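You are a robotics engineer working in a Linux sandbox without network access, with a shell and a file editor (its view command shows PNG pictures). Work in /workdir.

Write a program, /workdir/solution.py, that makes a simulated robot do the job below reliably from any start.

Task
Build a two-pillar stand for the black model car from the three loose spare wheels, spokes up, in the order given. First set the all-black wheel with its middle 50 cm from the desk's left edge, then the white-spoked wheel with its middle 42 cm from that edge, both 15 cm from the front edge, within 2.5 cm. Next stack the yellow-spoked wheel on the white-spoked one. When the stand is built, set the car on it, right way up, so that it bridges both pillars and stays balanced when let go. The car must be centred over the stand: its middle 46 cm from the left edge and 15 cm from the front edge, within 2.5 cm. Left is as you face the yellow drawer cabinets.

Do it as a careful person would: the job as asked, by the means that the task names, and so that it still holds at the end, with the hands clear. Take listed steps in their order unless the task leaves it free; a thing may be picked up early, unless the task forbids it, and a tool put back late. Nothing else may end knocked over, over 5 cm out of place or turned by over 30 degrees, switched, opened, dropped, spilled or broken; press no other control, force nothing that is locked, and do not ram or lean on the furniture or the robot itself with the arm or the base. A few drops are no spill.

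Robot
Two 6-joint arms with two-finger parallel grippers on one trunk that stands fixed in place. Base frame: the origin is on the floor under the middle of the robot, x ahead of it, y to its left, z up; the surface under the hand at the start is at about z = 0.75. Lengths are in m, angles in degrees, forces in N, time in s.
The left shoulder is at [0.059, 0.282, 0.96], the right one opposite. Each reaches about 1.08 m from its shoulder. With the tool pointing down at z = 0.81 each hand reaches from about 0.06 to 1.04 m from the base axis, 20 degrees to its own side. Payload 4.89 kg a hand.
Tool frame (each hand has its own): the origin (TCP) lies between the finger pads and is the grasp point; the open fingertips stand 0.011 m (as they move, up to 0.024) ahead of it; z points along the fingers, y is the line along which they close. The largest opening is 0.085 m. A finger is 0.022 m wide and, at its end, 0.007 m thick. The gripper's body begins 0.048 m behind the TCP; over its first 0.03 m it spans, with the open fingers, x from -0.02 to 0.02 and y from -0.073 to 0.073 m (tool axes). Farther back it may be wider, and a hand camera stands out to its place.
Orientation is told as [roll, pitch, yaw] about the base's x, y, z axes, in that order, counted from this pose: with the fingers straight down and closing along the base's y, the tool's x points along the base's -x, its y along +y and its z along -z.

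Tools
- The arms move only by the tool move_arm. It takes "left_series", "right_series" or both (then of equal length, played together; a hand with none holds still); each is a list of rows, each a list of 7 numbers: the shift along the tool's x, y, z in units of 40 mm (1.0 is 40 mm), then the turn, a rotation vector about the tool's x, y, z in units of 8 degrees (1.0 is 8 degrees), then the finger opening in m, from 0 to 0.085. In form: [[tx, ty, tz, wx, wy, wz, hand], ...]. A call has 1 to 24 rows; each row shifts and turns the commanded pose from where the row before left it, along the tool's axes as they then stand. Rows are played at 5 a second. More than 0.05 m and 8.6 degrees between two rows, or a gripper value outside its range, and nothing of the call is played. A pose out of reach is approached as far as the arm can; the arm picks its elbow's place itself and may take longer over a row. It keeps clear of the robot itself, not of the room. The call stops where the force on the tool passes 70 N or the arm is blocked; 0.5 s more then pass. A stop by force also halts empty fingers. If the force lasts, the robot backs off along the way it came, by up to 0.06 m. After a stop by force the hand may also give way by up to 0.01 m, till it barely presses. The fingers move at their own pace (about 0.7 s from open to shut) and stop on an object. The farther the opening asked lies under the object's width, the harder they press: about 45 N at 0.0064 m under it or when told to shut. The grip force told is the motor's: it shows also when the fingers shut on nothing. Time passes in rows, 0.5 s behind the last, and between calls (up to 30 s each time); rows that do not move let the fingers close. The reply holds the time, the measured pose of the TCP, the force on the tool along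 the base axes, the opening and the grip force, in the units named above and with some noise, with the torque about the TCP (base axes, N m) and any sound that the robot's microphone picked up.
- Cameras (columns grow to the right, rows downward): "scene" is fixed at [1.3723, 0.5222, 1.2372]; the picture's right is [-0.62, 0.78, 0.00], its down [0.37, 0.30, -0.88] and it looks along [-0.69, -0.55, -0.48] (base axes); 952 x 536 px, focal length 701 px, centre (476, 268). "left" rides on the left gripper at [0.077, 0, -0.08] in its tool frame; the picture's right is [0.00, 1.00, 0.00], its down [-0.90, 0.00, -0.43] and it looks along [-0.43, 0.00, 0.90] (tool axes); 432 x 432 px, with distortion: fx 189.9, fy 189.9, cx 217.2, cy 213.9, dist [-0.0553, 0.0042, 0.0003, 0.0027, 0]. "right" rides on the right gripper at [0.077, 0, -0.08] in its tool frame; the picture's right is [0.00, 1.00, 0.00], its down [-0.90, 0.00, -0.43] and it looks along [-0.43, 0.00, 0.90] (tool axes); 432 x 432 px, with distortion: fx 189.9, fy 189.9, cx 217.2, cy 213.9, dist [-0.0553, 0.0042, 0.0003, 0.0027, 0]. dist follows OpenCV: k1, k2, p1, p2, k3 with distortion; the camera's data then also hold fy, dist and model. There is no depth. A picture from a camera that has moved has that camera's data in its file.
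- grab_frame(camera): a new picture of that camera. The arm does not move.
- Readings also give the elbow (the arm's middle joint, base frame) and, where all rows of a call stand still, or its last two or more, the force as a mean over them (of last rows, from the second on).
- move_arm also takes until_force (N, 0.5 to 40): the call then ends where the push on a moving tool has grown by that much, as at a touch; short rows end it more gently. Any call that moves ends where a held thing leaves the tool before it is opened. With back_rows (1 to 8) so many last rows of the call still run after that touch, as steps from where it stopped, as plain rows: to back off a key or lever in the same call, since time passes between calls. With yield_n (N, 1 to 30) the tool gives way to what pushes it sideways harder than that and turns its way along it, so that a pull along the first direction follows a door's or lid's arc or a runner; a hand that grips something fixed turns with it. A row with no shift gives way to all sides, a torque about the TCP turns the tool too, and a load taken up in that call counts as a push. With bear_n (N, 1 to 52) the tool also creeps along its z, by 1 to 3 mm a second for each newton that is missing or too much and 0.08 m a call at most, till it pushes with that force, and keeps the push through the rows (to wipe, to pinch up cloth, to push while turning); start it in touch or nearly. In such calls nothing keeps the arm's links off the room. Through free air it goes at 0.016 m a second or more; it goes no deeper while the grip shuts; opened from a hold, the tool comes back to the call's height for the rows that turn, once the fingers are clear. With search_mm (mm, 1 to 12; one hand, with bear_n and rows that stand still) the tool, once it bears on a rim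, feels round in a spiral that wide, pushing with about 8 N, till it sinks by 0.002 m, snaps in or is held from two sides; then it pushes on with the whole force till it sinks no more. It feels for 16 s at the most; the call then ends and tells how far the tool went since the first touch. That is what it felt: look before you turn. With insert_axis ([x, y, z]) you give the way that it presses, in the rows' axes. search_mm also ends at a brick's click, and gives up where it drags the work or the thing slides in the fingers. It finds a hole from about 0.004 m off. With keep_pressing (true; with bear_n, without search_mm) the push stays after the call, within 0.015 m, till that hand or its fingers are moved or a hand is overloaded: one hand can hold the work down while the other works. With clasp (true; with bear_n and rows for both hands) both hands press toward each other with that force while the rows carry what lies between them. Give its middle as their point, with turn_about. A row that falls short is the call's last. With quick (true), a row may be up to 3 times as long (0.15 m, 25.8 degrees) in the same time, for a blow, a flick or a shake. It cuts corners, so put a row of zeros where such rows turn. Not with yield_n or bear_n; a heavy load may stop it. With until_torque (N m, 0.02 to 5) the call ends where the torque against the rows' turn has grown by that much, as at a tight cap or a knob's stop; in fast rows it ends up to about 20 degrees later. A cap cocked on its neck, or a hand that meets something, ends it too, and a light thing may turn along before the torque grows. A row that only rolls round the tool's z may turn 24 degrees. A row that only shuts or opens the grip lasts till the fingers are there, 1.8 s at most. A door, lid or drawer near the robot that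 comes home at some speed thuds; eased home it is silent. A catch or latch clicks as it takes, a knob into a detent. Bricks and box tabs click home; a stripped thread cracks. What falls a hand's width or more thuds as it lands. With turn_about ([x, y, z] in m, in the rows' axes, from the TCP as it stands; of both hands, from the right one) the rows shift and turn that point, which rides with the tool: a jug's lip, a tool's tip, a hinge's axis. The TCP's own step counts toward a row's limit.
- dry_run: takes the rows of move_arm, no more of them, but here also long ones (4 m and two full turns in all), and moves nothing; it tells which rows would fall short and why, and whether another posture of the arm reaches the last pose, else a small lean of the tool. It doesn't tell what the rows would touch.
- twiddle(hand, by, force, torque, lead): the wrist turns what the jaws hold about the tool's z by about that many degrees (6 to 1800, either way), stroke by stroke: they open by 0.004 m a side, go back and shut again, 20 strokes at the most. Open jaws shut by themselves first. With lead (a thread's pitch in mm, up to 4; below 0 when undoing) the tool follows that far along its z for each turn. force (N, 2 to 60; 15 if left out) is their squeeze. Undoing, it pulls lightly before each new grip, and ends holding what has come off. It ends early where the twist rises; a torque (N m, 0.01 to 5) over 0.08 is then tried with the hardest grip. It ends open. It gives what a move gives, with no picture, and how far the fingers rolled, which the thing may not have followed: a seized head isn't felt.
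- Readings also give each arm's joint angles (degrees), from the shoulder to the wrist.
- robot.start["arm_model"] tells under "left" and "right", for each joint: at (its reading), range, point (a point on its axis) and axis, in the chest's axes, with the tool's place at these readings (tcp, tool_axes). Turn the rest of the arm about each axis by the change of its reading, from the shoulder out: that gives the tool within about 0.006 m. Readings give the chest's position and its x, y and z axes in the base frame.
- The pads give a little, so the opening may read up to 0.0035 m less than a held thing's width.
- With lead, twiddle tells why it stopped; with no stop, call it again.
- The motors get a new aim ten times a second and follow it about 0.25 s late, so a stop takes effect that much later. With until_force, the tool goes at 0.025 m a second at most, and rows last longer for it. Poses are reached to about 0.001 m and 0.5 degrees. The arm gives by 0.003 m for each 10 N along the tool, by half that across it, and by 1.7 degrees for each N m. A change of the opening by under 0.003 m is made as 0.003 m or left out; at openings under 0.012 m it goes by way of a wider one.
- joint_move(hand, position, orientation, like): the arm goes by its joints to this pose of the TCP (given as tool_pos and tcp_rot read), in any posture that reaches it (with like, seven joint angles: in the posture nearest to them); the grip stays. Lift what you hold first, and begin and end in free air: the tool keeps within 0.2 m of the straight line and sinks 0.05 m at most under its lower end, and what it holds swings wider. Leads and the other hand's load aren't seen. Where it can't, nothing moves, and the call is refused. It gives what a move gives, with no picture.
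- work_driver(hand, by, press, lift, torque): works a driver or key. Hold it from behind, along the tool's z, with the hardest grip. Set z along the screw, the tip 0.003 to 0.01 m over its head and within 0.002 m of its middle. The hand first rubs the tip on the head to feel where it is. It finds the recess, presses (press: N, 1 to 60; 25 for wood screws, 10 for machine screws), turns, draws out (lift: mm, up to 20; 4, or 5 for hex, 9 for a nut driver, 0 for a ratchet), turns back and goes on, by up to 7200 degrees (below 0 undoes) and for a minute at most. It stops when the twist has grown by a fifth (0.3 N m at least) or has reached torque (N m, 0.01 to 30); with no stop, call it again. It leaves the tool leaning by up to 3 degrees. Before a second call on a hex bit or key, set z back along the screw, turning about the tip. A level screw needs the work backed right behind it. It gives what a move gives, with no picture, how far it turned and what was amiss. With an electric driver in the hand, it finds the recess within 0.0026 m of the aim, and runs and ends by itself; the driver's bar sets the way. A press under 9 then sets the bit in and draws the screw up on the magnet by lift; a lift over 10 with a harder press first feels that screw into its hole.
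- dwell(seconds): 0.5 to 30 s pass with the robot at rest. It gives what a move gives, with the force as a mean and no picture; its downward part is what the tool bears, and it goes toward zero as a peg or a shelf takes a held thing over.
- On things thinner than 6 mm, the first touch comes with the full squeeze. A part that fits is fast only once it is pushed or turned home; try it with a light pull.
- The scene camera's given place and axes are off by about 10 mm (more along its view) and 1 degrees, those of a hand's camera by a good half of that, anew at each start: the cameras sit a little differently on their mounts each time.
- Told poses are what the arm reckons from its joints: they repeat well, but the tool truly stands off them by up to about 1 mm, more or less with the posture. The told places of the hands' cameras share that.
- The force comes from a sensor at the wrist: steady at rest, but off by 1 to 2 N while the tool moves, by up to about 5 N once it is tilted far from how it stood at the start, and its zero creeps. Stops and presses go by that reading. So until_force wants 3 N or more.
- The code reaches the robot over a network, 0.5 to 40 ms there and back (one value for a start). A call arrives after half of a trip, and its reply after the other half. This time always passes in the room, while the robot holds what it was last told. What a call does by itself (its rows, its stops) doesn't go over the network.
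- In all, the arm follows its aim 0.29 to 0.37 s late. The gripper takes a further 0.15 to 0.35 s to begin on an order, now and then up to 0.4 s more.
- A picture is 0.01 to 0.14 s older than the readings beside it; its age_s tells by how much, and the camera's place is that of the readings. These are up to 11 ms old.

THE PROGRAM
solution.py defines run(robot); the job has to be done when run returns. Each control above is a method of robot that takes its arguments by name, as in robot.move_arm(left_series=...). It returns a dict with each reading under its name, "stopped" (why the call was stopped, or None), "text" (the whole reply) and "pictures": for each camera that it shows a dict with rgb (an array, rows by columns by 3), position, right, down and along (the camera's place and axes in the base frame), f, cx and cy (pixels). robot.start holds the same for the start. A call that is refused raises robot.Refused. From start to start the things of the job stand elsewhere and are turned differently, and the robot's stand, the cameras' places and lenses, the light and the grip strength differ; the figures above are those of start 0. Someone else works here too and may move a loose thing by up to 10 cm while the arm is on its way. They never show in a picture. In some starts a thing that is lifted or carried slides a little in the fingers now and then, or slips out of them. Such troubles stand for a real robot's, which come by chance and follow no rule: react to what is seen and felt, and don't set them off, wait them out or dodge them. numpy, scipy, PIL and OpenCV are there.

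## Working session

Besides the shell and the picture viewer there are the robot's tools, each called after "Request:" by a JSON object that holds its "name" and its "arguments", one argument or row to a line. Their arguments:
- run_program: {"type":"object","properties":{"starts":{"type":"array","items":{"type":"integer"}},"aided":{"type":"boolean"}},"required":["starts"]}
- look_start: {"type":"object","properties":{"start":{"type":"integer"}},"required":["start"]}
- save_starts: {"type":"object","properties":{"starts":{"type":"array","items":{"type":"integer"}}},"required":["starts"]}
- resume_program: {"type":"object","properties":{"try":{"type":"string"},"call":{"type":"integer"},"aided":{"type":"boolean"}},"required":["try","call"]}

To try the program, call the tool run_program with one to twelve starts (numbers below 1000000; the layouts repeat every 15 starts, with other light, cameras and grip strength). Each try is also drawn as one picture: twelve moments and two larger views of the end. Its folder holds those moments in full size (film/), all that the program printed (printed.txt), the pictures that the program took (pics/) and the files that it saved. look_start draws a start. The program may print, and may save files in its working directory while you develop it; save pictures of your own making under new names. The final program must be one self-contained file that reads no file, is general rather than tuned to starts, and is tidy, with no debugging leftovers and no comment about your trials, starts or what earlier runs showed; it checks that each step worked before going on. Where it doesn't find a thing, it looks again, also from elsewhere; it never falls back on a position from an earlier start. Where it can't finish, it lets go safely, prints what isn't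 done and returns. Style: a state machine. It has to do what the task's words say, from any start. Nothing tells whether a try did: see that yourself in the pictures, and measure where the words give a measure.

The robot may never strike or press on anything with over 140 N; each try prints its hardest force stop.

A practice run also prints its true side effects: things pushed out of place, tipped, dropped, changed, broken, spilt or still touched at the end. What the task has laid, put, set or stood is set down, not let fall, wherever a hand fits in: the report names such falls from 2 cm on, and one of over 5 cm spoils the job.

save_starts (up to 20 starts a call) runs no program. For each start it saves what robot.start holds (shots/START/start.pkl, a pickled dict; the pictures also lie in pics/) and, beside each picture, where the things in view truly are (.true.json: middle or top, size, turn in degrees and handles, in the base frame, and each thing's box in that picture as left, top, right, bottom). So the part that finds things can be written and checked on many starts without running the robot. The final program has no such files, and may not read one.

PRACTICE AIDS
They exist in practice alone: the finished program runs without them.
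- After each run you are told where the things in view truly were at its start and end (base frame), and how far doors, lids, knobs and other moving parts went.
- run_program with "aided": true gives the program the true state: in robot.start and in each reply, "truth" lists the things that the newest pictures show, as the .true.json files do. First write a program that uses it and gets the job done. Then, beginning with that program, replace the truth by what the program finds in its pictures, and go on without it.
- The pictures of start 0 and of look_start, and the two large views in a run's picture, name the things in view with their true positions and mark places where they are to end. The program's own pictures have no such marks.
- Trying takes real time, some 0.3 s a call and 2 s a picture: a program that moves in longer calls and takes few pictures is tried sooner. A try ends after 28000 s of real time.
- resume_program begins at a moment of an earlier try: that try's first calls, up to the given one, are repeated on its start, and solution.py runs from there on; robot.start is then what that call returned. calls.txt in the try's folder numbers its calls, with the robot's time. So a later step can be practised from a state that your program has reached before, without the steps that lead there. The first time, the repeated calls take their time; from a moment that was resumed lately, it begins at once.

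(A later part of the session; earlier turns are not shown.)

```bash
cd /workdir && ls && wc -l src/* && cat build.sh fault.sh && cat src/a_head.py
```

```text
build.sh
data.pkl
dbg.py
events.py
fault.sh
lib.py
mkdata.py
mounts.pkl
o0
o1
pics
proto.py
runs
shots
sm.py
solution.py
src
start0
t1.py
t10.py
t11.py
t2.py
t3.py
t4.py
t5.py
t6.py
t7.py
t8.py
t9.py
tab.py
vis.py
  183 src/a_head.py
  379 src/b_see.py
  232 src/c_world.py
  354 src/d_job.py
    1 src/layouts.txt
   30 src/y_fault.py
   49 src/z_debug.py
 1228 total
cd /workdir; cat src/a_head.py src/b_see.py src/c_world.py src/d_job.py > lib.py
if [ "$1" = final ]; then cp lib.py solution.py; else cat lib.py src/z_debug.py > solution.py; fi
cd /workdir; sh build.sh; (cat lib.py src/layouts.txt; echo "_FAULTS = $1"; cat src/y_fault.py src/z_debug.py) > solution.py; python -c "import solution"
"""Build a two-pillar stand from three spare wheels and set the model car on it.

The hand cameras are first calibrated on the desk's grain. Things are found by fitting
their outlines to the pictures. A state machine then picks, carries and sets down one
thing at a time, and decides every next step from what it sees and feels.

A frame is a 4 x 4 matrix. A tool pose is [x, y, z, roll, pitch, yaw] in m and degrees.
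A thing's frame has its origin under its middle; the car's length runs along its y.
"""
import itertools
from collections import Counter, namedtuple
from enum import Enum, auto

import cv2
import numpy as np
from scipy import ndimage
from scipy.optimize import least_squares
from scipy.spatial import cKDTree
from scipy.spatial.transform import Rotation

BLACK, WHITE, YELLOW, CAR = 'all-black wheel', 'white-spoked wheel', 'yellow-spoked wheel', 'car'
WHEELS = (BLACK, WHITE, YELLOW)
ORDER = (BLACK, WHITE, YELLOW, CAR)
SIDE = {'left': 1, 'right': -1}

DESK_Z = 0.75
FROM_FRONT = 0.15
FROM_LEFT = {BLACK: 0.50, WHITE: 0.42, CAR: 0.46}

HEIGHT = {BLACK: 0.034, WHITE: 0.020, YELLOW: 0.020, CAR: 0.056}
GRIP_WIDTH = {BLACK: 0.0455, WHITE: 0.0455, YELLOW: 0.0455, CAR: 0.068}
TYRE_RADIUS = 0.023
CAR_FLOOR = 0.009
CAR_AXLE = 0.074
FULLY_OPEN = 0.085
OPENING = {BLACK: 0.07, WHITE: 0.07, YELLOW: 0.07, CAR: FULLY_OPEN}
TRAVEL_Z = 0.99


# ---------------------------------------------------------------- geometry

def frame(position=(0, 0, 0), angles=(0, 0, 0)):
    result = np.eye(4)
    result[:3, :3] = Rotation.from_euler('xyz', angles, degrees=True).as_matrix()
    result[:3, 3] = position
    return result


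POINTING_DOWN = np.diag([-1.0, 1.0, -1.0, 1.0])


def tool_frame(pose):
    return frame(pose[:3], pose[3:]) @ POINTING_DOWN


def tool_pose(tool):
    angles = Rotation.from_matrix((tool @ POINTING_DOWN)[:3, :3]).as_euler('xyz', degrees=True)
    return np.concatenate([tool[:3, 3], angles])


def apply(transform, points):
    return points @ transform[:3, :3].T + transform[:3, 3]


def nudged(transform, shift, turn=(0, 0, 0)):
    """The frame shifted, and turned about its own origin, along the base axes (radians)."""
    result = transform.copy()
    result[:3, :3] = Rotation.from_rotvec(turn).as_matrix() @ transform[:3, :3]
    result[:3, 3] += shift
    return result


def raised(pose, height):
    return pose + [0, 0, height, 0, 0, 0]


def backed_off(tool, distance):
    return tool_pose(tool @ frame((0, 0, -distance)))


def subdivided(poses, step):
    """Poses on the straight lines through the given ones, at most `step` and 7.5 degrees apart."""
    result = [poses[0]]
    for a, b in zip(poses, poses[1:]):
        count = max(np.linalg.norm(b[:3] - a[:3]) / step, np.linalg.norm(b[3:] - a[3:]) / 7.5, 1)
        result.extend(np.linspace(a, b, int(np.ceil(count)) + 1)[1:])
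    return result


def tilt(transform):
    return np.degrees(np.arccos(np.clip(transform[2, 2], -1, 1)))


def heading(transform):
    return np.degrees(np.arctan2(transform[1, 0], transform[0, 0]))


def flat_on_desk(transform):
    return frame((*transform[:2, 3], DESK_Z), (0, 0, heading(transform)))


def apart(a, b):
    return np.linalg.norm(a[:2, 3] - b[:2, 3])


def unit(vector):
    return vector / np.linalg.norm(vector, axis=-1, keepdims=True)


def ramp(value, zero, one):
    return np.clip((value - zero) / (one - zero), 0, 1)


def lattice(*axes):
    return np.array(list(itertools.product(*axes)), float)


# ---------------------------------------------------------------- shapes, as convex parts

Part = namedtuple('Part', 'colour corners')


def ring(radius, z):
    angle = np.linspace(0, 2 * np.pi, 24, endpoint=False)
    return np.column_stack([radius * np.cos(angle), radius * np.sin(angle), np.full(24, z)])


def tyre(height):
    shoulder = TYRE_RADIUS - 0.003
    return np.vstack([ring(shoulder, 0), ring(TYRE_RADIUS, 0.003),
                      ring(TYRE_RADIUS, height - 0.003), ring(shoulder, height)])


def wheel_shape(name, spokes):
    return [Part('dark', tyre(HEIGHT[name])), Part(spokes, ring(0.0158, HEIGHT[name]))]


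def car_shape():
    both = (-1, 1)
    parts = [Part('grey', np.vstack([lattice((-0.0335, 0.0335), (-0.047, 0.047), (CAR_FLOOR, 0.011)),
                                     lattice((-0.021, 0.021), (-0.1, 0.1), (CAR_FLOOR, 0.011))]))]
    for s in both:
        parts.append(Part('grey', lattice((0.031 * s, 0.0335 * s), (-0.047, 0.047), (0.011, 0.02))))
        parts.append(Part('plain', lattice((-0.04, 0.04), (0.051 * s, 0.09 * s), (CAR_FLOOR, 0.012))))
        parts.append(Part('blue', np.vstack([
            lattice((-0.024, 0.024), (0.073 * s, 0.076 * s), [HEIGHT[CAR]]),
            lattice((-0.012, 0.012), (0.073 * s, 0.076 * s), [0.031])])))
    for sx, sy in itertools.product(both, both):
        hub = frame((0.049 * sx - 0.01, CAR_AXLE * sy, TYRE_RADIUS), (0, 90, 0))
        parts.append(Part('dark', apply(hub, tyre(0.02))))
    return parts


SHAPE = {BLACK: wheel_shape(BLACK, 'black'), WHITE: wheel_shape(WHITE, 'white'),
         YELLOW: wheel_shape(YELLOW, 'yellow'), CAR: car_shape()}


def point_cloud(parts):
    share = np.linspace(0, 1, 24)[:, None, None, None]
    corners = [part.corners[::3] if len(part.corners) > 20 else part.corners for part in parts]
    points = np.vstack([(share * c[:, None] + (1 - share) * c[None]).reshape(-1, 3) for c in corners])
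    return points[np.unique(np.round(points / 0.007), axis=0, return_index=True)[1]]


CLOUD = {name: point_cloud(parts) for name, parts in SHAPE.items()}


def fingertip(opening):
    """How far the fingertips stand ahead of the TCP; the fingers swing on parallel links."""
    return 0.011 + 0.94 * (np.sqrt(0.05715 ** 2 - (opening / 2 - 0.005) ** 2) - 0.0431)


def hand_points(opening):
    """Points on the fingers, their links, the body and the camera, in the tool's frame."""
    half, tip = opening / 2, fingertip(opening)
    side = np.vstack([lattice((-0.011, 0, 0.011), (half, half + 0.008), (tip, tip - 0.012, tip - 0.025)),
                      lattice((-0.011, 0, 0.011), [half + 0.015], (tip - 0.018, tip - 0.03)),
                      lattice((-0.019, 0, 0.019), (half, half + 0.016, half + 0.032), (tip - 0.04, -0.055))])
    return np.vstack([side, side * [1, -1, 1],
                      lattice((-0.04, -0.02, 0, 0.02, 0.04), (-0.04, 0, 0.04), (-0.07, -0.11)),
                      lattice((0.065, 0.082, 0.1), (-0.018, 0, 0.018), [-0.072])])
```

```bash
cd /workdir && cat src/b_see.py
```

```text
# ---------------------------------------------------------------- pictures

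class View:
    """A hand camera's picture, freed of distortion, with a soft map for each colour."""
    SIZE = 480

    def __init__(self, picture, tool, opening, mount):
        self.f, self.centre = picture['f'], self.SIZE / 2
        lens = np.array([[self.f, 0, picture['cx'] - 0.5],
                         [0, picture.get('fy', self.f), picture['cy'] - 0.5], [0, 0, 1]])
        ideal = np.array([[self.f, 0, self.centre], [0, self.f, self.centre], [0, 0, 1]])
        source = cv2.initUndistortRectifyMap(lens, np.array(picture.get('dist', np.zeros(5))), None,
                                             ideal, (self.SIZE, self.SIZE), cv2.CV_32FC1)
        rgb = picture['rgb'].astype(np.float32)
        self.rgb = cv2.remap(rgb, *source, cv2.INTER_LINEAR, borderMode=cv2.BORDER_REPLICATE)
        self.covered = cv2.remap(np.ones_like(rgb[..., 0]), *source, cv2.INTER_LINEAR) > 0.99
        self.told = frame(picture['position'])
        axes = np.column_stack([picture['right'], picture['down'], picture['along']])
        self.told[:3, :3] = Rotation.from_matrix(axes).as_matrix()
        self.tool, self.opening = tool, opening
        self.colour = self._colour_maps()
        self.remount(mount)

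    def remount(self, mount):
        """Take the camera to sit off its told place by the frame `mount`."""
        self.camera = self.told @ mount
        self.eye = self.camera[:3, 3]
        self.usable = self.covered & ~self._hand_mask()

    def _colour_maps(self):
        smooth = cv2.GaussianBlur(self.rgb, (0, 0), 0.6) + 4
        r, g, b = smooth.transpose(2, 0, 1)
        brown = smooth[(r > 60) & (r > 1.2 * b) & (r > 1.08 * g) & (g > 0.55 * r) & (g > b)]
        wood = np.array([1, 0.77, 0.53])
        gain = np.full(3, 1 / 180)
        if len(brown) > 500:
            depth = brown[:, 0] / brown[:, 2]
            gain = wood / np.median(brown[depth >= np.median(depth)], axis=0)
        r, g, b = (smooth * gain).astype(np.float32).transpose(2, 0, 1)
        warmth = (r - b) / (r + b)
        white = ramp(g, 0.55, 0.9) * ramp(warmth, 0.14, 0.07)
        yellow = ramp(g, 0.4, 0.7) * ramp((g - b) / g, 0.12, 0.25) * ramp(g / r, 0.8, 0.88)
        grain = (warmth > 0.12) & (r > 0.3) & (g > 0.58 * r) & (g - b < 0.68 * (r - b))
        glare = (warmth > 0.03) & (r > 0.85) & (g - b < 0.75 * (r - b))
        dark, grey = ramp(r + 1.3 * (r - b), 1.15, 0.5), ramp(warmth, 0.22, 0.03)
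        return {'wood': grain | glare, 'white': white, 'yellow': yellow, 'bright': ramp(g, 0.2, 1.2),
                'dark': dark, 'grey': grey, 'rubber': dark * (0.4 + 0.6 * ramp(warmth, 0.28, 0.08)),
                'black': 1 - np.maximum(white, yellow), 'blue': ramp(warmth, -0.1, -0.3)}

    def _hand_mask(self):
        """The pixels whose rays pass through the fingers, their links or the gripper's body."""
        camera = np.linalg.inv(self.tool) @ self.camera
        v, u = np.indices((self.SIZE, self.SIZE))
        rays = self.local_rays(np.stack([u, v], -1)) @ camera[:3, :3].T
        half, tip = self.opening / 2, fingertip(self.opening)
        mask = np.zeros(u.shape, bool)
        for x in (0.021, 0.012, 0.004, -0.004, -0.012, -0.021):
            reach = (x - camera[0, 3]) / np.minimum(rays[..., 0], -1e-6)
            y, z = np.abs(camera[1, 3] + reach * rays[..., 1]), camera[2, 3] + reach * rays[..., 2]
            between_links = np.interp(z, [-0.052, tip - 0.036], [0.006, half])
            mask |= (z < -0.046) | ((z < tip - 0.034) & (y > between_links) & (y < half + 0.045))
            if abs(x) < 0.02:
                mask |= (z < tip + 0.002) & (y > half - 0.002) & (y < half + 0.017)
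        return mask

    def local_rays(self, pixels):
        plane = (np.asarray(pixels, float) - self.centre) / self.f
        return np.concatenate([plane, np.ones_like(plane[..., :1])], -1)

    def depth(self, points):
        return (points - self.eye) @ self.camera[:3, 2]

    def project(self, points):
        local = (points - self.eye) @ self.camera[:3, :3]
        return self.centre + self.f * local[..., :2] / np.maximum(local[..., 2:], 0.005)

    def on_level(self, pixels, z):
        rays = self.local_rays(pixels) @ self.camera[:3, :3].T
        return self.eye + rays * (z - self.eye[2]) / np.minimum(rays[..., 2:], -1e-3)


def sample(image, pixels, how=cv2.INTER_LINEAR):
    """The image's values at an array of pixels; 0 outside it."""
    pixels = np.clip(pixels, -9, 9999).astype(np.float32)
    grid = pixels.reshape(len(pixels), -1, 2)
    return cv2.remap(image.astype(np.float32), grid, None, how).reshape(pixels.shape[:-1])


def desk_grid(cell):
    """Points on the desk's level all over the robot's workspace."""
    x, y = np.meshgrid(np.arange(0.35, 1.2, cell), np.arange(-0.9, 0.9, cell), indexing='ij')
    return np.stack([x, y, np.full_like(x, DESK_Z)], -1)


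def peak_offset(before, peak, after):
    return 0.5 * (before - after) / np.minimum(before - 2 * peak + after, -1e-6)


def grain_matches(views):
    """For each pair of views, the rays along which both see the same spots of wood grain."""
    cell, half, span = 0.0015, 12, 16
    grid = desk_grid(cell)
    grains, clear = [], []
    for view in views:
        pixels = view.project(grid)
        shade = sample(np.log(view.rgb.mean(2) + 10), pixels)
        grains.append(cv2.GaussianBlur(shade, (0, 0), 0.8) - cv2.GaussianBlur(shade, (0, 0), 4))
        steep = np.linalg.norm(grid - view.eye, axis=-1) < 1.5 * (view.eye[2] - DESK_Z)
        wood = steep & (sample(view.colour['wood'] & view.covered, pixels) > 0.5)
        clear.append(ndimage.uniform_filter(wood.astype(float), 2 * half + 5) > 0.99)
    matches = []
    wide = half + span
    for a, b in itertools.combinations(range(len(views)), 2):
        spots = []
        for i, j in np.argwhere((clear[a] & clear[b])[wide:-wide:half, wide:-wide:half]) * half + wide:
            score = cv2.matchTemplate(grains[b][i - wide:i + wide + 1, j - wide:j + wide + 1],
                                      grains[a][i - half:i + half + 1, j - half:j + half + 1],
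                                      cv2.TM_CCOEFF_NORMED)
            k, m = np.unravel_index(score.argmax(), score.shape)
            if score[k, m] > 0.5 and 0 < min(k, m) and max(k, m) < 2 * span:
                shift = [k - span + peak_offset(*score[k - 1:k + 2, m]),
                         m - span + peak_offset(*score[k, m - 1:m + 2]), 0]
                spots.append([grid[i, j], grid[i, j] + cell * np.array(shift)])
        if spots:
            matches.append([(views[n], views[n].local_rays(views[n].project(points)))
                            for n, points in zip((a, b), np.swapaxes(spots, 0, 1))])
    return matches


def calibrate(views):
    """The mount error that makes one camera's views of the desk agree, or None."""
    def mount(error):
        return nudged(np.eye(4), error[:3], error[3:])

    def on_desk(view, rays, error):
        camera = view.told @ mount(error)
        rays = rays @ camera[:3, :3].T
        return camera[:2, 3] + rays[:, :2] * (DESK_Z - camera[2, 3]) / rays[:, 2:]

    def misfit(error):
        gaps = [(on_desk(*a, error) - on_desk(*b, error)).ravel() / 0.0005 for a, b in matches]
        return np.concatenate(gaps + [error / 0.015])

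    error = np.zeros(6)
    for loss in ('soft_l1', 'cauchy'):
        matches = grain_matches(views)
        if sum(len(a[1]) > 15 for a, _ in matches) < 3:
            return None
        error = least_squares(misfit, error, loss=loss, x_scale=0.01).x
        for view in views:
            view.remount(mount(error))
    return mount(error) if np.median(np.abs(misfit(error))) < 1.5 else None


def desk_edge(views, outward):
    """The desk's edge toward `outward`, as (normal, distance from the origin), or None."""
    cell, run = 0.002, 10
    grid = desk_grid(cell)
    axis = int(outward[1] != 0)
    grid = np.moveaxis(grid, axis, 0)[::int(outward[axis])]
    found = []
    for view in views:
        pixels = view.project(grid)
        seen = (sample(view.usable, pixels) > 0.99) & (np.linalg.norm(grid - view.eye, axis=-1) < 0.6)
        wood = sample(view.colour['wood'], pixels) > 0.5
        solid = ndimage.binary_opening(wood & seen, np.ones((run, 3)))
        for column in np.flatnonzero(solid.any(0))[::3]:
            last = np.flatnonzero(solid[:, column])[-1]
            point = grid[last, column, :2] + 0.5 * cell * np.array(outward)
            if seen[last:last + 2 * run, column].sum() == 2 * run and (point - view.eye[:2]) @ outward > 0:
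                found.append(point)
    if len(found) < 25:
        return None
    found = np.array(found)
    support = np.zeros(len(found), bool)
    for angle in np.radians(np.arange(-15, 15.1, 0.5)) + np.arctan2(outward[1], outward[0]):
        distance = found @ [np.cos(angle), np.sin(angle)]
        ordered = np.sort(distance)
        start = ordered[np.argmax(np.searchsorted(ordered, ordered + 0.006) - np.arange(len(ordered)))]
        near = (distance >= start) & (distance < start + 0.006)
        support = max(support, near, key=np.sum)
    points = found[support]
    if len(points) < max(25, 0.4 * len(found)) or np.ptp(points[:, 1 - axis]) < 0.15:
        return None
    normal = np.linalg.svd(points - points.mean(0), full_matrices=False)[2][1]
    normal *= np.sign(normal @ outward)
    return normal, points.mean(0) @ normal


# ---------------------------------------------------------------- finding things by their outlines

Fit = namedtuple('Fit', 'place score shown')
Patch = namedtuple('Patch', 'name colour corners pixels far')
GOOD_SCORE = {BLACK: 0.7, WHITE: 0.62, YELLOW: 0.62, CAR: 0.5}
BORDER_MAP = {'dark': 'rubber', 'grey': 'grey', 'blue': 'blue', 'white': 'bright', 'yellow': 'bright'}

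NEAR, FARTHEST = 0.32, 0.5

# How freely a fit may shift (m) and turn (radians) a thing along the base axes.
RESTING = (0.03, 0.03, 0, 0, 0, 0.2)
HELD = (0.003, 0.003, 0.008, 0.02, 0.02, 0.02)
LOOSE = (0.03, 0.03, 0.02, 0.2, 0.2, 0.2)


def draw(view, places):
    """The things' parts as patches, far to near, and a picture of their numbers (from 1)."""
    patches = []
    for name in sorted(places, key=lambda n: -np.linalg.norm(places[n][:3, 3] - view.eye)
                       + 3 * places[n][2, 3]):
        parts = [Part(part.colour, apply(places[name], part.corners)) for part in SHAPE[name]]
        if name == CAR:
            parts[1:] = sorted(parts[1:], key=lambda p: -np.linalg.norm(p.corners.mean(0) - view.eye))
        elif (view.eye - parts[1].corners[0]) @ places[name][:3, 2] < 0:
            del parts[1]
        for part in parts:
            depth = view.depth(part.corners)
            if depth.min() > 0.01:
                pixels = view.project(part.corners)
                hull = cv2.convexHull(pixels.astype(np.float32), returnPoints=False).ravel()
                patches.append(Patch(name, part.colour, part.corners[hull], pixels[hull], depth.max()))
    numbers = np.zeros((view.SIZE, view.SIZE), np.uint8)
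    for number, patch in enumerate(patches, 1):
        cv2.fillConvexPoly(numbers, np.round(patch.pixels * 16).astype(np.int32), number, shift=4)
    return patches, numbers


def outline(view, name, patches, numbers):
    """For each of a thing's patches: points and outward normals where its border should show.

    Also gives the share of all its free borders that is neither hidden nor out of view.
    """
    borders, total = [], 0
    for number, patch in enumerate(patches, 1):
        if patch.name != name or patch.colour not in BORDER_MAP:
            continue
        corners = np.vstack([patch.corners, patch.corners[:1]])
        sides = np.roll(patch.pixels, -1, 0) - patch.pixels
        length = np.concatenate([[0], np.cumsum(np.linalg.norm(sides, axis=1))])
        along = np.linspace(0, length[-1], int(np.clip(length[-1] / 3, 16, 60)), endpoint=False)
        points = np.column_stack([np.interp(along, length, c) for c in corners.T])
        side = sides[np.searchsorted(length, along, 'right') - 1]
        normals = unit(np.column_stack([side[:, 1], -side[:, 0]]))
        probes = view.project(points)[:, None] + normals[:, None] * np.array([-1.2, 2.5])[:, None]
        inner, outer = sample(numbers, probes, cv2.INTER_NEAREST).astype(int).T
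        own = np.array([False] + [p.name == name for p in patches])
        free = ~own[outer] | (patch.colour in ('white', 'yellow', 'blue'))
        shows = free & (inner == number) & ((outer == 0) | own[outer])
        shows &= sample(view.usable, probes).min(1) > 0.99
        total += free.sum()
        if shows.any():
            borders.append((BORDER_MAP[patch.colour], points[shows], normals[shows]))
    return borders, sum(len(b[1]) for b in borders) / max(total, 1)


def border_offsets(view, colour, points, normals, span):
    """How far along each normal (pixels) the colour really ends, and how sharply."""
    steps = np.arange(-span - 3, span + 3.1, 0.5)
    probes = view.project(points)[:, None] + normals[:, None] * steps[:, None]
    fall = ndimage.correlate1d(sample(view.colour[colour], probes), [1, 1, 1, 0, -1, -1, -1], axis=1) / 3
    fall *= ndimage.minimum_filter1d(sample(view.usable, probes), 7, axis=1)
    best = np.argmax((fall * (1 - 0.5 * (steps / span) ** 2))[:, 6:-6], axis=1) + 6
    rows = np.arange(len(best))
    fine = np.clip(peak_offset(*(fall[rows, best + k] for k in (-1, 0, 1))), -1, 1)
    return steps[best] + 0.5 * fine, fall[rows, best]


def fit(view, name, guess, others, freedom=RESTING):
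    """Move a guess of a thing's frame till its outline lies on the borders in the picture.

    The score is the share of the outline that is met, and 0 if the colours inside are wrong.
    """
    freedom = np.array(freedom) * [1, 1, 1, 1, 1, name == CAR]
    nudges = np.diag(freedom * 0.01)
    place, moved = guess, np.zeros(6)
    for span in (12, 10, 7, 5, 3, 3, 3):
        patches, numbers = draw(view, {**others, name: place})
        borders, shown = outline(view, name, patches, numbers)
        if sum(len(b[1]) for b in borders) < 12:
            return Fit(guess, 0.0, 0.0)
        found = [border_offsets(view, *border, span) for border in borders]
        offset, sharpness = (np.concatenate(column) for column in zip(*found))
        points, normals = (np.vstack([b[k] for b in borders]) for k in (1, 2))
        arms = points - place[:3, 3]
        slopes = np.column_stack([
            ((view.project(points + n[:3] + np.cross(n[3:], arms)) - view.project(points))
             * normals).sum(1) / 0.01 for n in nudges])
        step = np.zeros(6)
        for width in (span, span / 2, span / 4):
            weight = ramp(sharpness, 0.15, 0.5) / (1 + ((offset - slopes @ step) / width) ** 2) ** 2
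            step = np.linalg.solve(slopes.T * weight @ slopes + 2 * np.eye(6),
                                   slopes.T * weight @ offset - 2 * moved)
        moved += step
        place = nudged(place, *np.split(step * freedom, 2))
    slack = np.clip(0.001 * view.f / view.depth(place[:3, 3]), 1.2, 2.2) * (1.4 if name == CAR else 1)
    score = np.mean((np.abs(offset) < slack) & (sharpness > 0.22))
    return Fit(place, score * colours_agree(view, name, patches, numbers), shown)


def colours_agree(view, name, patches, numbers):
    for colour, least in (('dark', 0.45), ('black', 0.64), ('white', 0.3), ('yellow', 0.3), ('blue', 0.1)):
        own = np.array([False] + [p.name == name and p.colour == colour for p in patches])
        values = view.colour[colour][own[numbers] & view.usable]
        if len(values) > 30 and values.mean() < least:
            return False
    return True


def is_good(name, result):
    return result.score >= GOOD_SCORE[name] and result.shown >= 0.33


def wheel_guesses(view, name, others, lift):
    """Frames for a wheel where the right spokes show in a ring of rubber that is no known thing."""
    cell, level = 0.002, HEIGHT[name] * (0.5 if name == BLACK else 1)
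    grid = desk_grid(cell) + [0, 0, lift]
    pixels = view.project(grid + [0, 0, level])
    unknown = view.usable & (draw(view, others)[1] == 0)
    radius = cell * np.hypot(*(np.indices((41, 41)) - 20))

    def share(colour, inner, outer):
        band = ((radius >= inner) & (radius < outer)).astype(np.float32)
        return cv2.filter2D(sample(view.colour[colour] * unknown, pixels), -1, band / band.sum())

    likeness = (share('dark' if name == BLACK else SHAPE[name][1].colour, 0, 0.015)
                * share('rubber', 0.017, 0.022) * (1 - share('dark', 0.032, 0.04)))
    peaks = (likeness == ndimage.maximum_filter(likeness, 13)) & (likeness > 0.05)
    peaks &= np.linalg.norm(grid - view.eye, axis=-1) < FARTHEST
    return [frame(point) for point in grid[peaks][np.argsort(-likeness[peaks])[:5]]]


def car_guesses(view, lift):
    """Frames for the car from pairs of blue blobs that lie as far apart as its towers."""
    blue = ndimage.binary_closing((view.colour['blue'] > 0.6) & view.usable, np.ones((3, 3)))
    _, _, stats, middles = cv2.connectedComponentsWithStats(blue.astype(np.uint8))
    largest = np.argsort(-stats[1:, cv2.CC_STAT_AREA])[:10] + 1
    middles = [middles[k] for k in largest if stats[k, cv2.CC_STAT_AREA] > 12]
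    for pair in itertools.combinations(middles, 2):
        a, b = view.on_level(np.array(pair), DESK_Z + lift + 0.047)
        if abs(np.linalg.norm(b - a) - 2 * CAR_AXLE - 0.004) < 0.025:
            yaw = np.degrees(np.arctan2(b[1] - a[1], b[0] - a[0])) % 180 - 90
            yield frame((a + b) / 2 - [0, 0, 0.047], (0, 0, yaw))


def best_fit(view, name, guesses, others, freedom, farthest):
    """The frame from the best of the good fits, or None."""
    fits = [fit(view, name, guess, others, freedom) for guess in guesses
            if np.linalg.norm(guess[:3, 3] - view.eye) < farthest]
    fits = [result for result in fits
            if is_good(name, result) and result.score * result.shown > 0.75 * GOOD_SCORE[name]]
    return max(fits, key=lambda result: result.score).place if fits else None


def find(view, name, others):
    """Search a whole picture for a thing: flat on the desk, on another wheel, or lying askew.

    Gives a dict with its frame, and that of a missing wheel if it stands on one.
    """
    def guesses(lift):
        return list(car_guesses(view, lift) if name == CAR else wheel_guesses(view, name, others, lift))

    place = best_fit(view, name, guesses(0), others, RESTING, FARTHEST)
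    if place is not None:
        return {name: place}
    for below in (wheel for wheel in WHEELS if name not in (wheel, CAR)):
        top = frame((0, 0, HEIGHT[below]))
        stacked = [others[below] @ top] if below in others else guesses(HEIGHT[below])
        place = best_fit(view, name, stacked, others, RESTING, NEAR)
        if place is not None:
            return {name: place, below: others.get(below, place @ np.linalg.inv(top))}
    place = best_fit(view, name, guesses(0.008) + guesses(0.025), others, LOOSE, NEAR)
    return {} if place is None else {name: place}


def is_bare(view, name, places):
    """Whether the desk's wood shows where the thing was thought to be."""
    patches, numbers = draw(view, places)
    own = np.array([False] + [p.name == name and p.colour != 'plain' for p in patches])[numbers]
    inside = ndimage.binary_erosion(own & view.usable, iterations=2)
    return inside.sum() > 60 and view.colour['wood'][inside].mean() > 0.25
```

```bash
cd /workdir && cat src/c_world.py
```

```text
# ---------------------------------------------------------------- what is known of the desk

class World:
    """The desk's edges, the places of the job's things, and the space that other things may fill."""
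    CELL = 0.005
    LEVELS = np.arange(0.006, 0.21, 0.008)

    def __init__(self, front, left):
        self.edges = front, left
        self.places, self.last_seen = {}, {}
        self.grid = desk_grid(self.CELL)
        self.solid = np.repeat((self.inside_edges(self.grid) > 0.015)[..., None], len(self.LEVELS), 2)

    def inside_edges(self, points):
        return np.min([distance - points[..., :2] @ normal for normal, distance in self.edges], axis=0)

    def spot(self, from_left, from_front=FROM_FRONT):
        (front, to_front), (left, to_left) = self.edges
        x, y = np.linalg.solve([front, left], [to_front - from_front, to_left - from_left])
        return frame((x, y, DESK_Z), (0, 0, np.degrees(np.arctan2(-front[1], -front[0]))))

    def goal(self, name):
        """Where a thing belongs; the yellow wheel and the car go by the wheels under them."""
        if name == YELLOW:
            return self.places[WHITE] @ frame((0, 0, HEIGHT[WHITE]))
        if name == CAR:
            low, high = (apply(self.places[n], np.array([0, 0, HEIGHT[n]])) for n in (BLACK, YELLOW))
            along = unit(high - low)
            angles = np.degrees([np.arcsin(along[2]), 0, np.arctan2(-along[0], along[1])])
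            return frame((low + high) / 2, angles) @ frame((0, 0, 0.0015 - CAR_FLOOR))
        return self.spot(FROM_LEFT[name])

    def is_ready_for(self, name):
        return all(self.is_done(below) for below in {YELLOW: [WHITE], CAR: WHEELS}.get(name, []))

    def is_done(self, name):
        if name not in self.places or not self.is_ready_for(name):
            return False
        place, goal = self.places[name], self.goal(name)
        right = (apart(place, goal) < (0.006 if name == YELLOW else 0.008)
                 and abs(place[2, 3] - goal[2, 3]) < 0.007 and tilt(np.linalg.inv(goal) @ place) < 6)
        return right and (name != CAR or apart(place, self.spot(FROM_LEFT[CAR])) < 0.015)

    def is_raised(self, name):
        return self.places[name][2, 3] > DESK_Z + 0.008

    def cloud(self, name):
        return apply(self.places[name], CLOUD[name])

    def blocks(self, other, name):
        """Whether a thing that is not yet in its own place lies where `name` has to go."""
        wanted = cKDTree(apply(self.goal(name), CLOUD[name])[:, :2])
        return not self.is_done(other) and wanted.query(self.cloud(other)[:, :2])[0].min() < 0.012

    def forget(self, name):
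        if name in self.places:
            self.last_seen[name] = self.places.pop(name)

    def others(self, name):
        return {other: place for other, place in self.places.items() if other != name}

    def observe(self, view, held=None):
        """Bring the places up to date with a picture. Gives the things that it has confirmed."""
        names = [name for name in reversed(ORDER) if name != held]
        confirmed, doubted = set(), set()
        for name in names:
            if name in self.places:
                verdict = self._track(view, name)
                if verdict is not None:
                    (confirmed if verdict else doubted).add(name)
        for name in names:
            if name in doubted or name not in self.places:
                found = find(view, name, self.others(name))
                self.places.update(found)
                confirmed |= {name} & set(found)
        self._carve(view, held)
        return confirmed

    def _track(self, view, name):
        """True if the thing is seen about where it was, False if not, None if the view can't tell."""
        place = self.places[name]
        distance = np.linalg.norm(place[:3, 3] - view.eye)
        shown = outline(view, name, *draw(view, self.places))[1]
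        if distance > FARTHEST or shown < 0.42:
            return None
        askew = distance < NEAR and (tilt(place) > 0.1 or (name == CAR and self.is_raised(name)))
        result = fit(view, name, place, self.others(name), LOOSE if askew else RESTING)
        if is_good(name, result):
            if distance < NEAR or apart(result.place, place) > 0.008:
                lies_flat = result.place[2, 3] < DESK_Z + 0.005 and tilt(result.place) < 4
                self.places[name] = flat_on_desk(result.place) if lies_flat else result.place
            return True
        if is_bare(view, name, self.places):
            self.forget(name)
            return False
        return False if distance < NEAR else None

    def _carve(self, view, held):
        """Free the space through which the camera sees wood, and that over and round known things."""
        wood = ndimage.binary_erosion(view.colour['wood'] & view.usable, np.ones((3, 3)))
        i, j, k = np.nonzero(self.solid)
        points = self.grid[i, j] + np.outer(self.LEVELS[k], [0, 0, 1])
        column, row = np.clip(np.round(view.project(points)), 0, view.SIZE - 1).astype(int).T
        free = wood[row, column] & (np.linalg.norm(points - view.eye, axis=1) < 0.55)
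        self.solid[i[free], j[free], k[free]] = False
        for name in self.others(held):
            cells = (self.cloud(name)[:, 1::-1] - self.grid[0, 0, 1::-1]) / self.CELL
            footprint = np.zeros(self.solid.shape[:2], np.uint8)
            cv2.fillConvexPoly(footprint, cv2.convexHull(np.round(cells).astype(np.int32)), 1)
            self.solid[ndimage.binary_dilation(footprint, iterations=2)] = False
        self.solid[..., 0] = ndimage.binary_opening(self.solid[..., 0], np.ones((2, 2)))
        self.solid = np.logical_and.accumulate(self.solid, axis=2)

    def obstacles(self, but, extra=()):
        """A search tree over all that stands on the desk, but for one thing."""
        i, j, k = np.nonzero(self.solid)
        clouds = [self.grid[i, j] + np.outer(self.LEVELS[k], [0, 0, 1])]
        clouds += [self.cloud(name) for name in self.others(but)]
        return cKDTree(np.vstack([*clouds, *extra]), balanced_tree=False)


# ---------------------------------------------------------------- planning

Grasp = namedtuple('Grasp', 'side grip turn')


def reach_to_spare(side, tool):
    """By how much the arm could stretch farther, from the lengths of its links."""
    wrist = tool[:3, 3] - 0.2422 * tool[:3, 2] - [0.06, 0.42 * SIDE[side], 0.96]
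    bearing = np.arctan2(wrist[1], wrist[0]) + SIDE[side] * np.arcsin(0.134 / np.hypot(*wrist[:2]))
    outward = np.array([np.cos(bearing), np.sin(bearing), 0])
    wrist -= 0.0998 * unit(np.cross(tool[:3, 2], np.cross([0, 0, 1], outward)))
    return 0.817 - np.hypot(wrist @ outward, wrist[2])


def within_reach(side, pose):
    """The pose, drawn toward the shoulder as far as the arm needs it."""
    pose = np.array(pose, float)
    while reach_to_spare(side, tool_frame(pose)) < 0.01:
        pose[:2] -= 0.005 * unit(pose[:2] - [0.06, 0.42 * SIDE[side]])
    return pose


def strain(side, tool):
    spare = reach_to_spare(side, tool)
    return 0.4 * ramp(spare, 0.035, 0.01) + 100 * max(0.008 - spare, 0)


def crowding(obstacles, points, margin):
    """0 where the points keep the margin from all obstacles, rising to 1 at a touch."""
    distance = obstacles.query(points, distance_upper_bound=margin)[0].min(-1)
    return ramp(distance, margin, 0) ** 2


def grip_frame(name, turn, lean):
    """The tool's frame, in a thing's frame, for a grip that reaches nearly down to its base."""
    slant = np.radians(lean)
    z = 0.003 + fingertip(GRIP_WIDTH[name]) * np.cos(slant) + 0.011 * abs(np.sin(slant))
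    return frame(angles=(0, 0, turn)) @ tool_frame([(0.012 - z) * np.tan(slant), 0, z, 0, -lean, 0])


def plan_grasp(world, name, goal):
    """The hand, its grip and the thing's turn at the goal that leave the most room, or None."""
    obstacles, points = world.obstacles(name), hand_points(OPENING[name])
    turns, leans = ((-90, 90), (0, -8, 8, -16, 16)) if name == CAR else (range(0, 360, 15), (0, 8, 16, 24))

    def options(side, place, lean):
        for turn in turns:
            tool = place @ grip_frame(name, turn, lean)
            yaw = tool_pose(tool)[5]
            if abs(yaw) < 125 and reach_to_spare(side, tool) > 0:
                yield (strain(side, nudged(tool, (0, 0, 0.05))) + (abs(yaw) / 400) ** 2
                       + 2 * crowding(obstacles, apply(tool, points), 0.02)), yaw, turn

    best, least = None, 6.0
    for side, lean in itertools.product(SIDE, leans):
        crossing = max(0, 0.1 - SIDE[side] * world.places[name][1, 3])
        for pick, put in itertools.product(options(side, world.places[name], lean), options(side, goal, lean)):
            cost = pick[0] + put[0] + abs(pick[1] - put[1]) / 1000 + abs(lean) / 150 + 0.3 * crossing
            if cost < least:
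                best, least = Grasp(side, grip_frame(name, pick[2], lean), put[2] - pick[2]), cost
    return best


def plan_route(world, name, side, grip, start, goal):
    """Tool poses that carry a thing from `start` to just over `goal`, as low as is safe.

    The thing goes round what lies in its way, or else rises just enough to clear it.
    """
    lifts = np.array([0.02, 0.025, 0.03, 0.034, 0.038, 0.042, 0.046, 0.05, 0.06, 0.08, 0.11, 0.15, 0.22])
    obstacles, held = world.obstacles(name), np.linalg.inv(grip)
    points = np.vstack([hand_points(GRIP_WIDTH[name]), apply(held, CLOUD[name][CLOUD[name][:, 2] < 0.014])])
    first, last = tool_pose(start @ grip), tool_pose(goal @ grip)
    middle, span = (first + last) / 2, last - first
    across = np.array([-span[1], span[0], 0, 0, 0, 0]) / max(np.hypot(*span[:2]), 0.1)
    vias = [first + share * span + shift * across
            for share, shift in lattice((0.5, 0.25, 0.75), (0, -0.035, 0.035, -0.07, 0.07, -0.11, 0.11))]
    vias += [middle + sign * np.array([span[0] / 2, 0, 0, 0, 0, 0]) for sign in (-1, 1)]

    def costed(via):
        poses, heights, costs = subdivided([first, via, last], 0.015), [], []
        for pose in poses:
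            tool = tool_frame(pose)
            rise = DESK_Z + lifts - (tool @ held)[2, 3]
            sagging = apply(tool, points) + np.outer(rise - 0.006, [0, 0, 1])[:, None]
            cost = lifts + 2 * np.maximum(lifts - 0.046, 0) + crowding(obstacles, sagging, 0.008)
            heights.append(pose[2] + rise[cost.argmin()])
            costs.append(cost.min() + 0.1 * strain(side, tool))
        poses = np.array(poses)
        poses[:, 2] = ndimage.maximum_filter1d(heights, 3)
        length = np.linalg.norm(np.diff(poses[:, :2], axis=0), axis=1).sum()
        return 0.3 * length + 3 * max(costs) + 3 * np.mean(costs), list(poses)

    return min(map(costed, vias), key=lambda option: option[0])[1]


def free_spot(world, name, side=None, grip=None):
    """The nearest place, clear of the stand, where a thing can be put aside for a while."""
    stand = [apply(world.spot(FROM_LEFT[n]), CLOUD[n]) for n in (BLACK, WHITE)]
    obstacles, here = world.obstacles(name, stand), world.places[name]
    spots = [world.spot(*at) for at in lattice(np.arange(0.1, 1.1, 0.03), np.arange(0.06, 0.3, 0.03))]
    spots = [frame(spot[:3, 3], (0, 0, heading(here))) for spot in spots]

    def cost(spot):
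        points = apply(spot, CLOUD[name])
        return (apart(spot, here) + 0.5 * abs(world.inside_edges(spot[:3, 3]) - FROM_FRONT)
                + 3 * crowding(obstacles, points, 0.05) + 3 * ramp(world.inside_edges(points).min(), 0.03, 0)
                + (strain(side, spot @ grip) if side else 0))

    return min(spots, key=cost)
```

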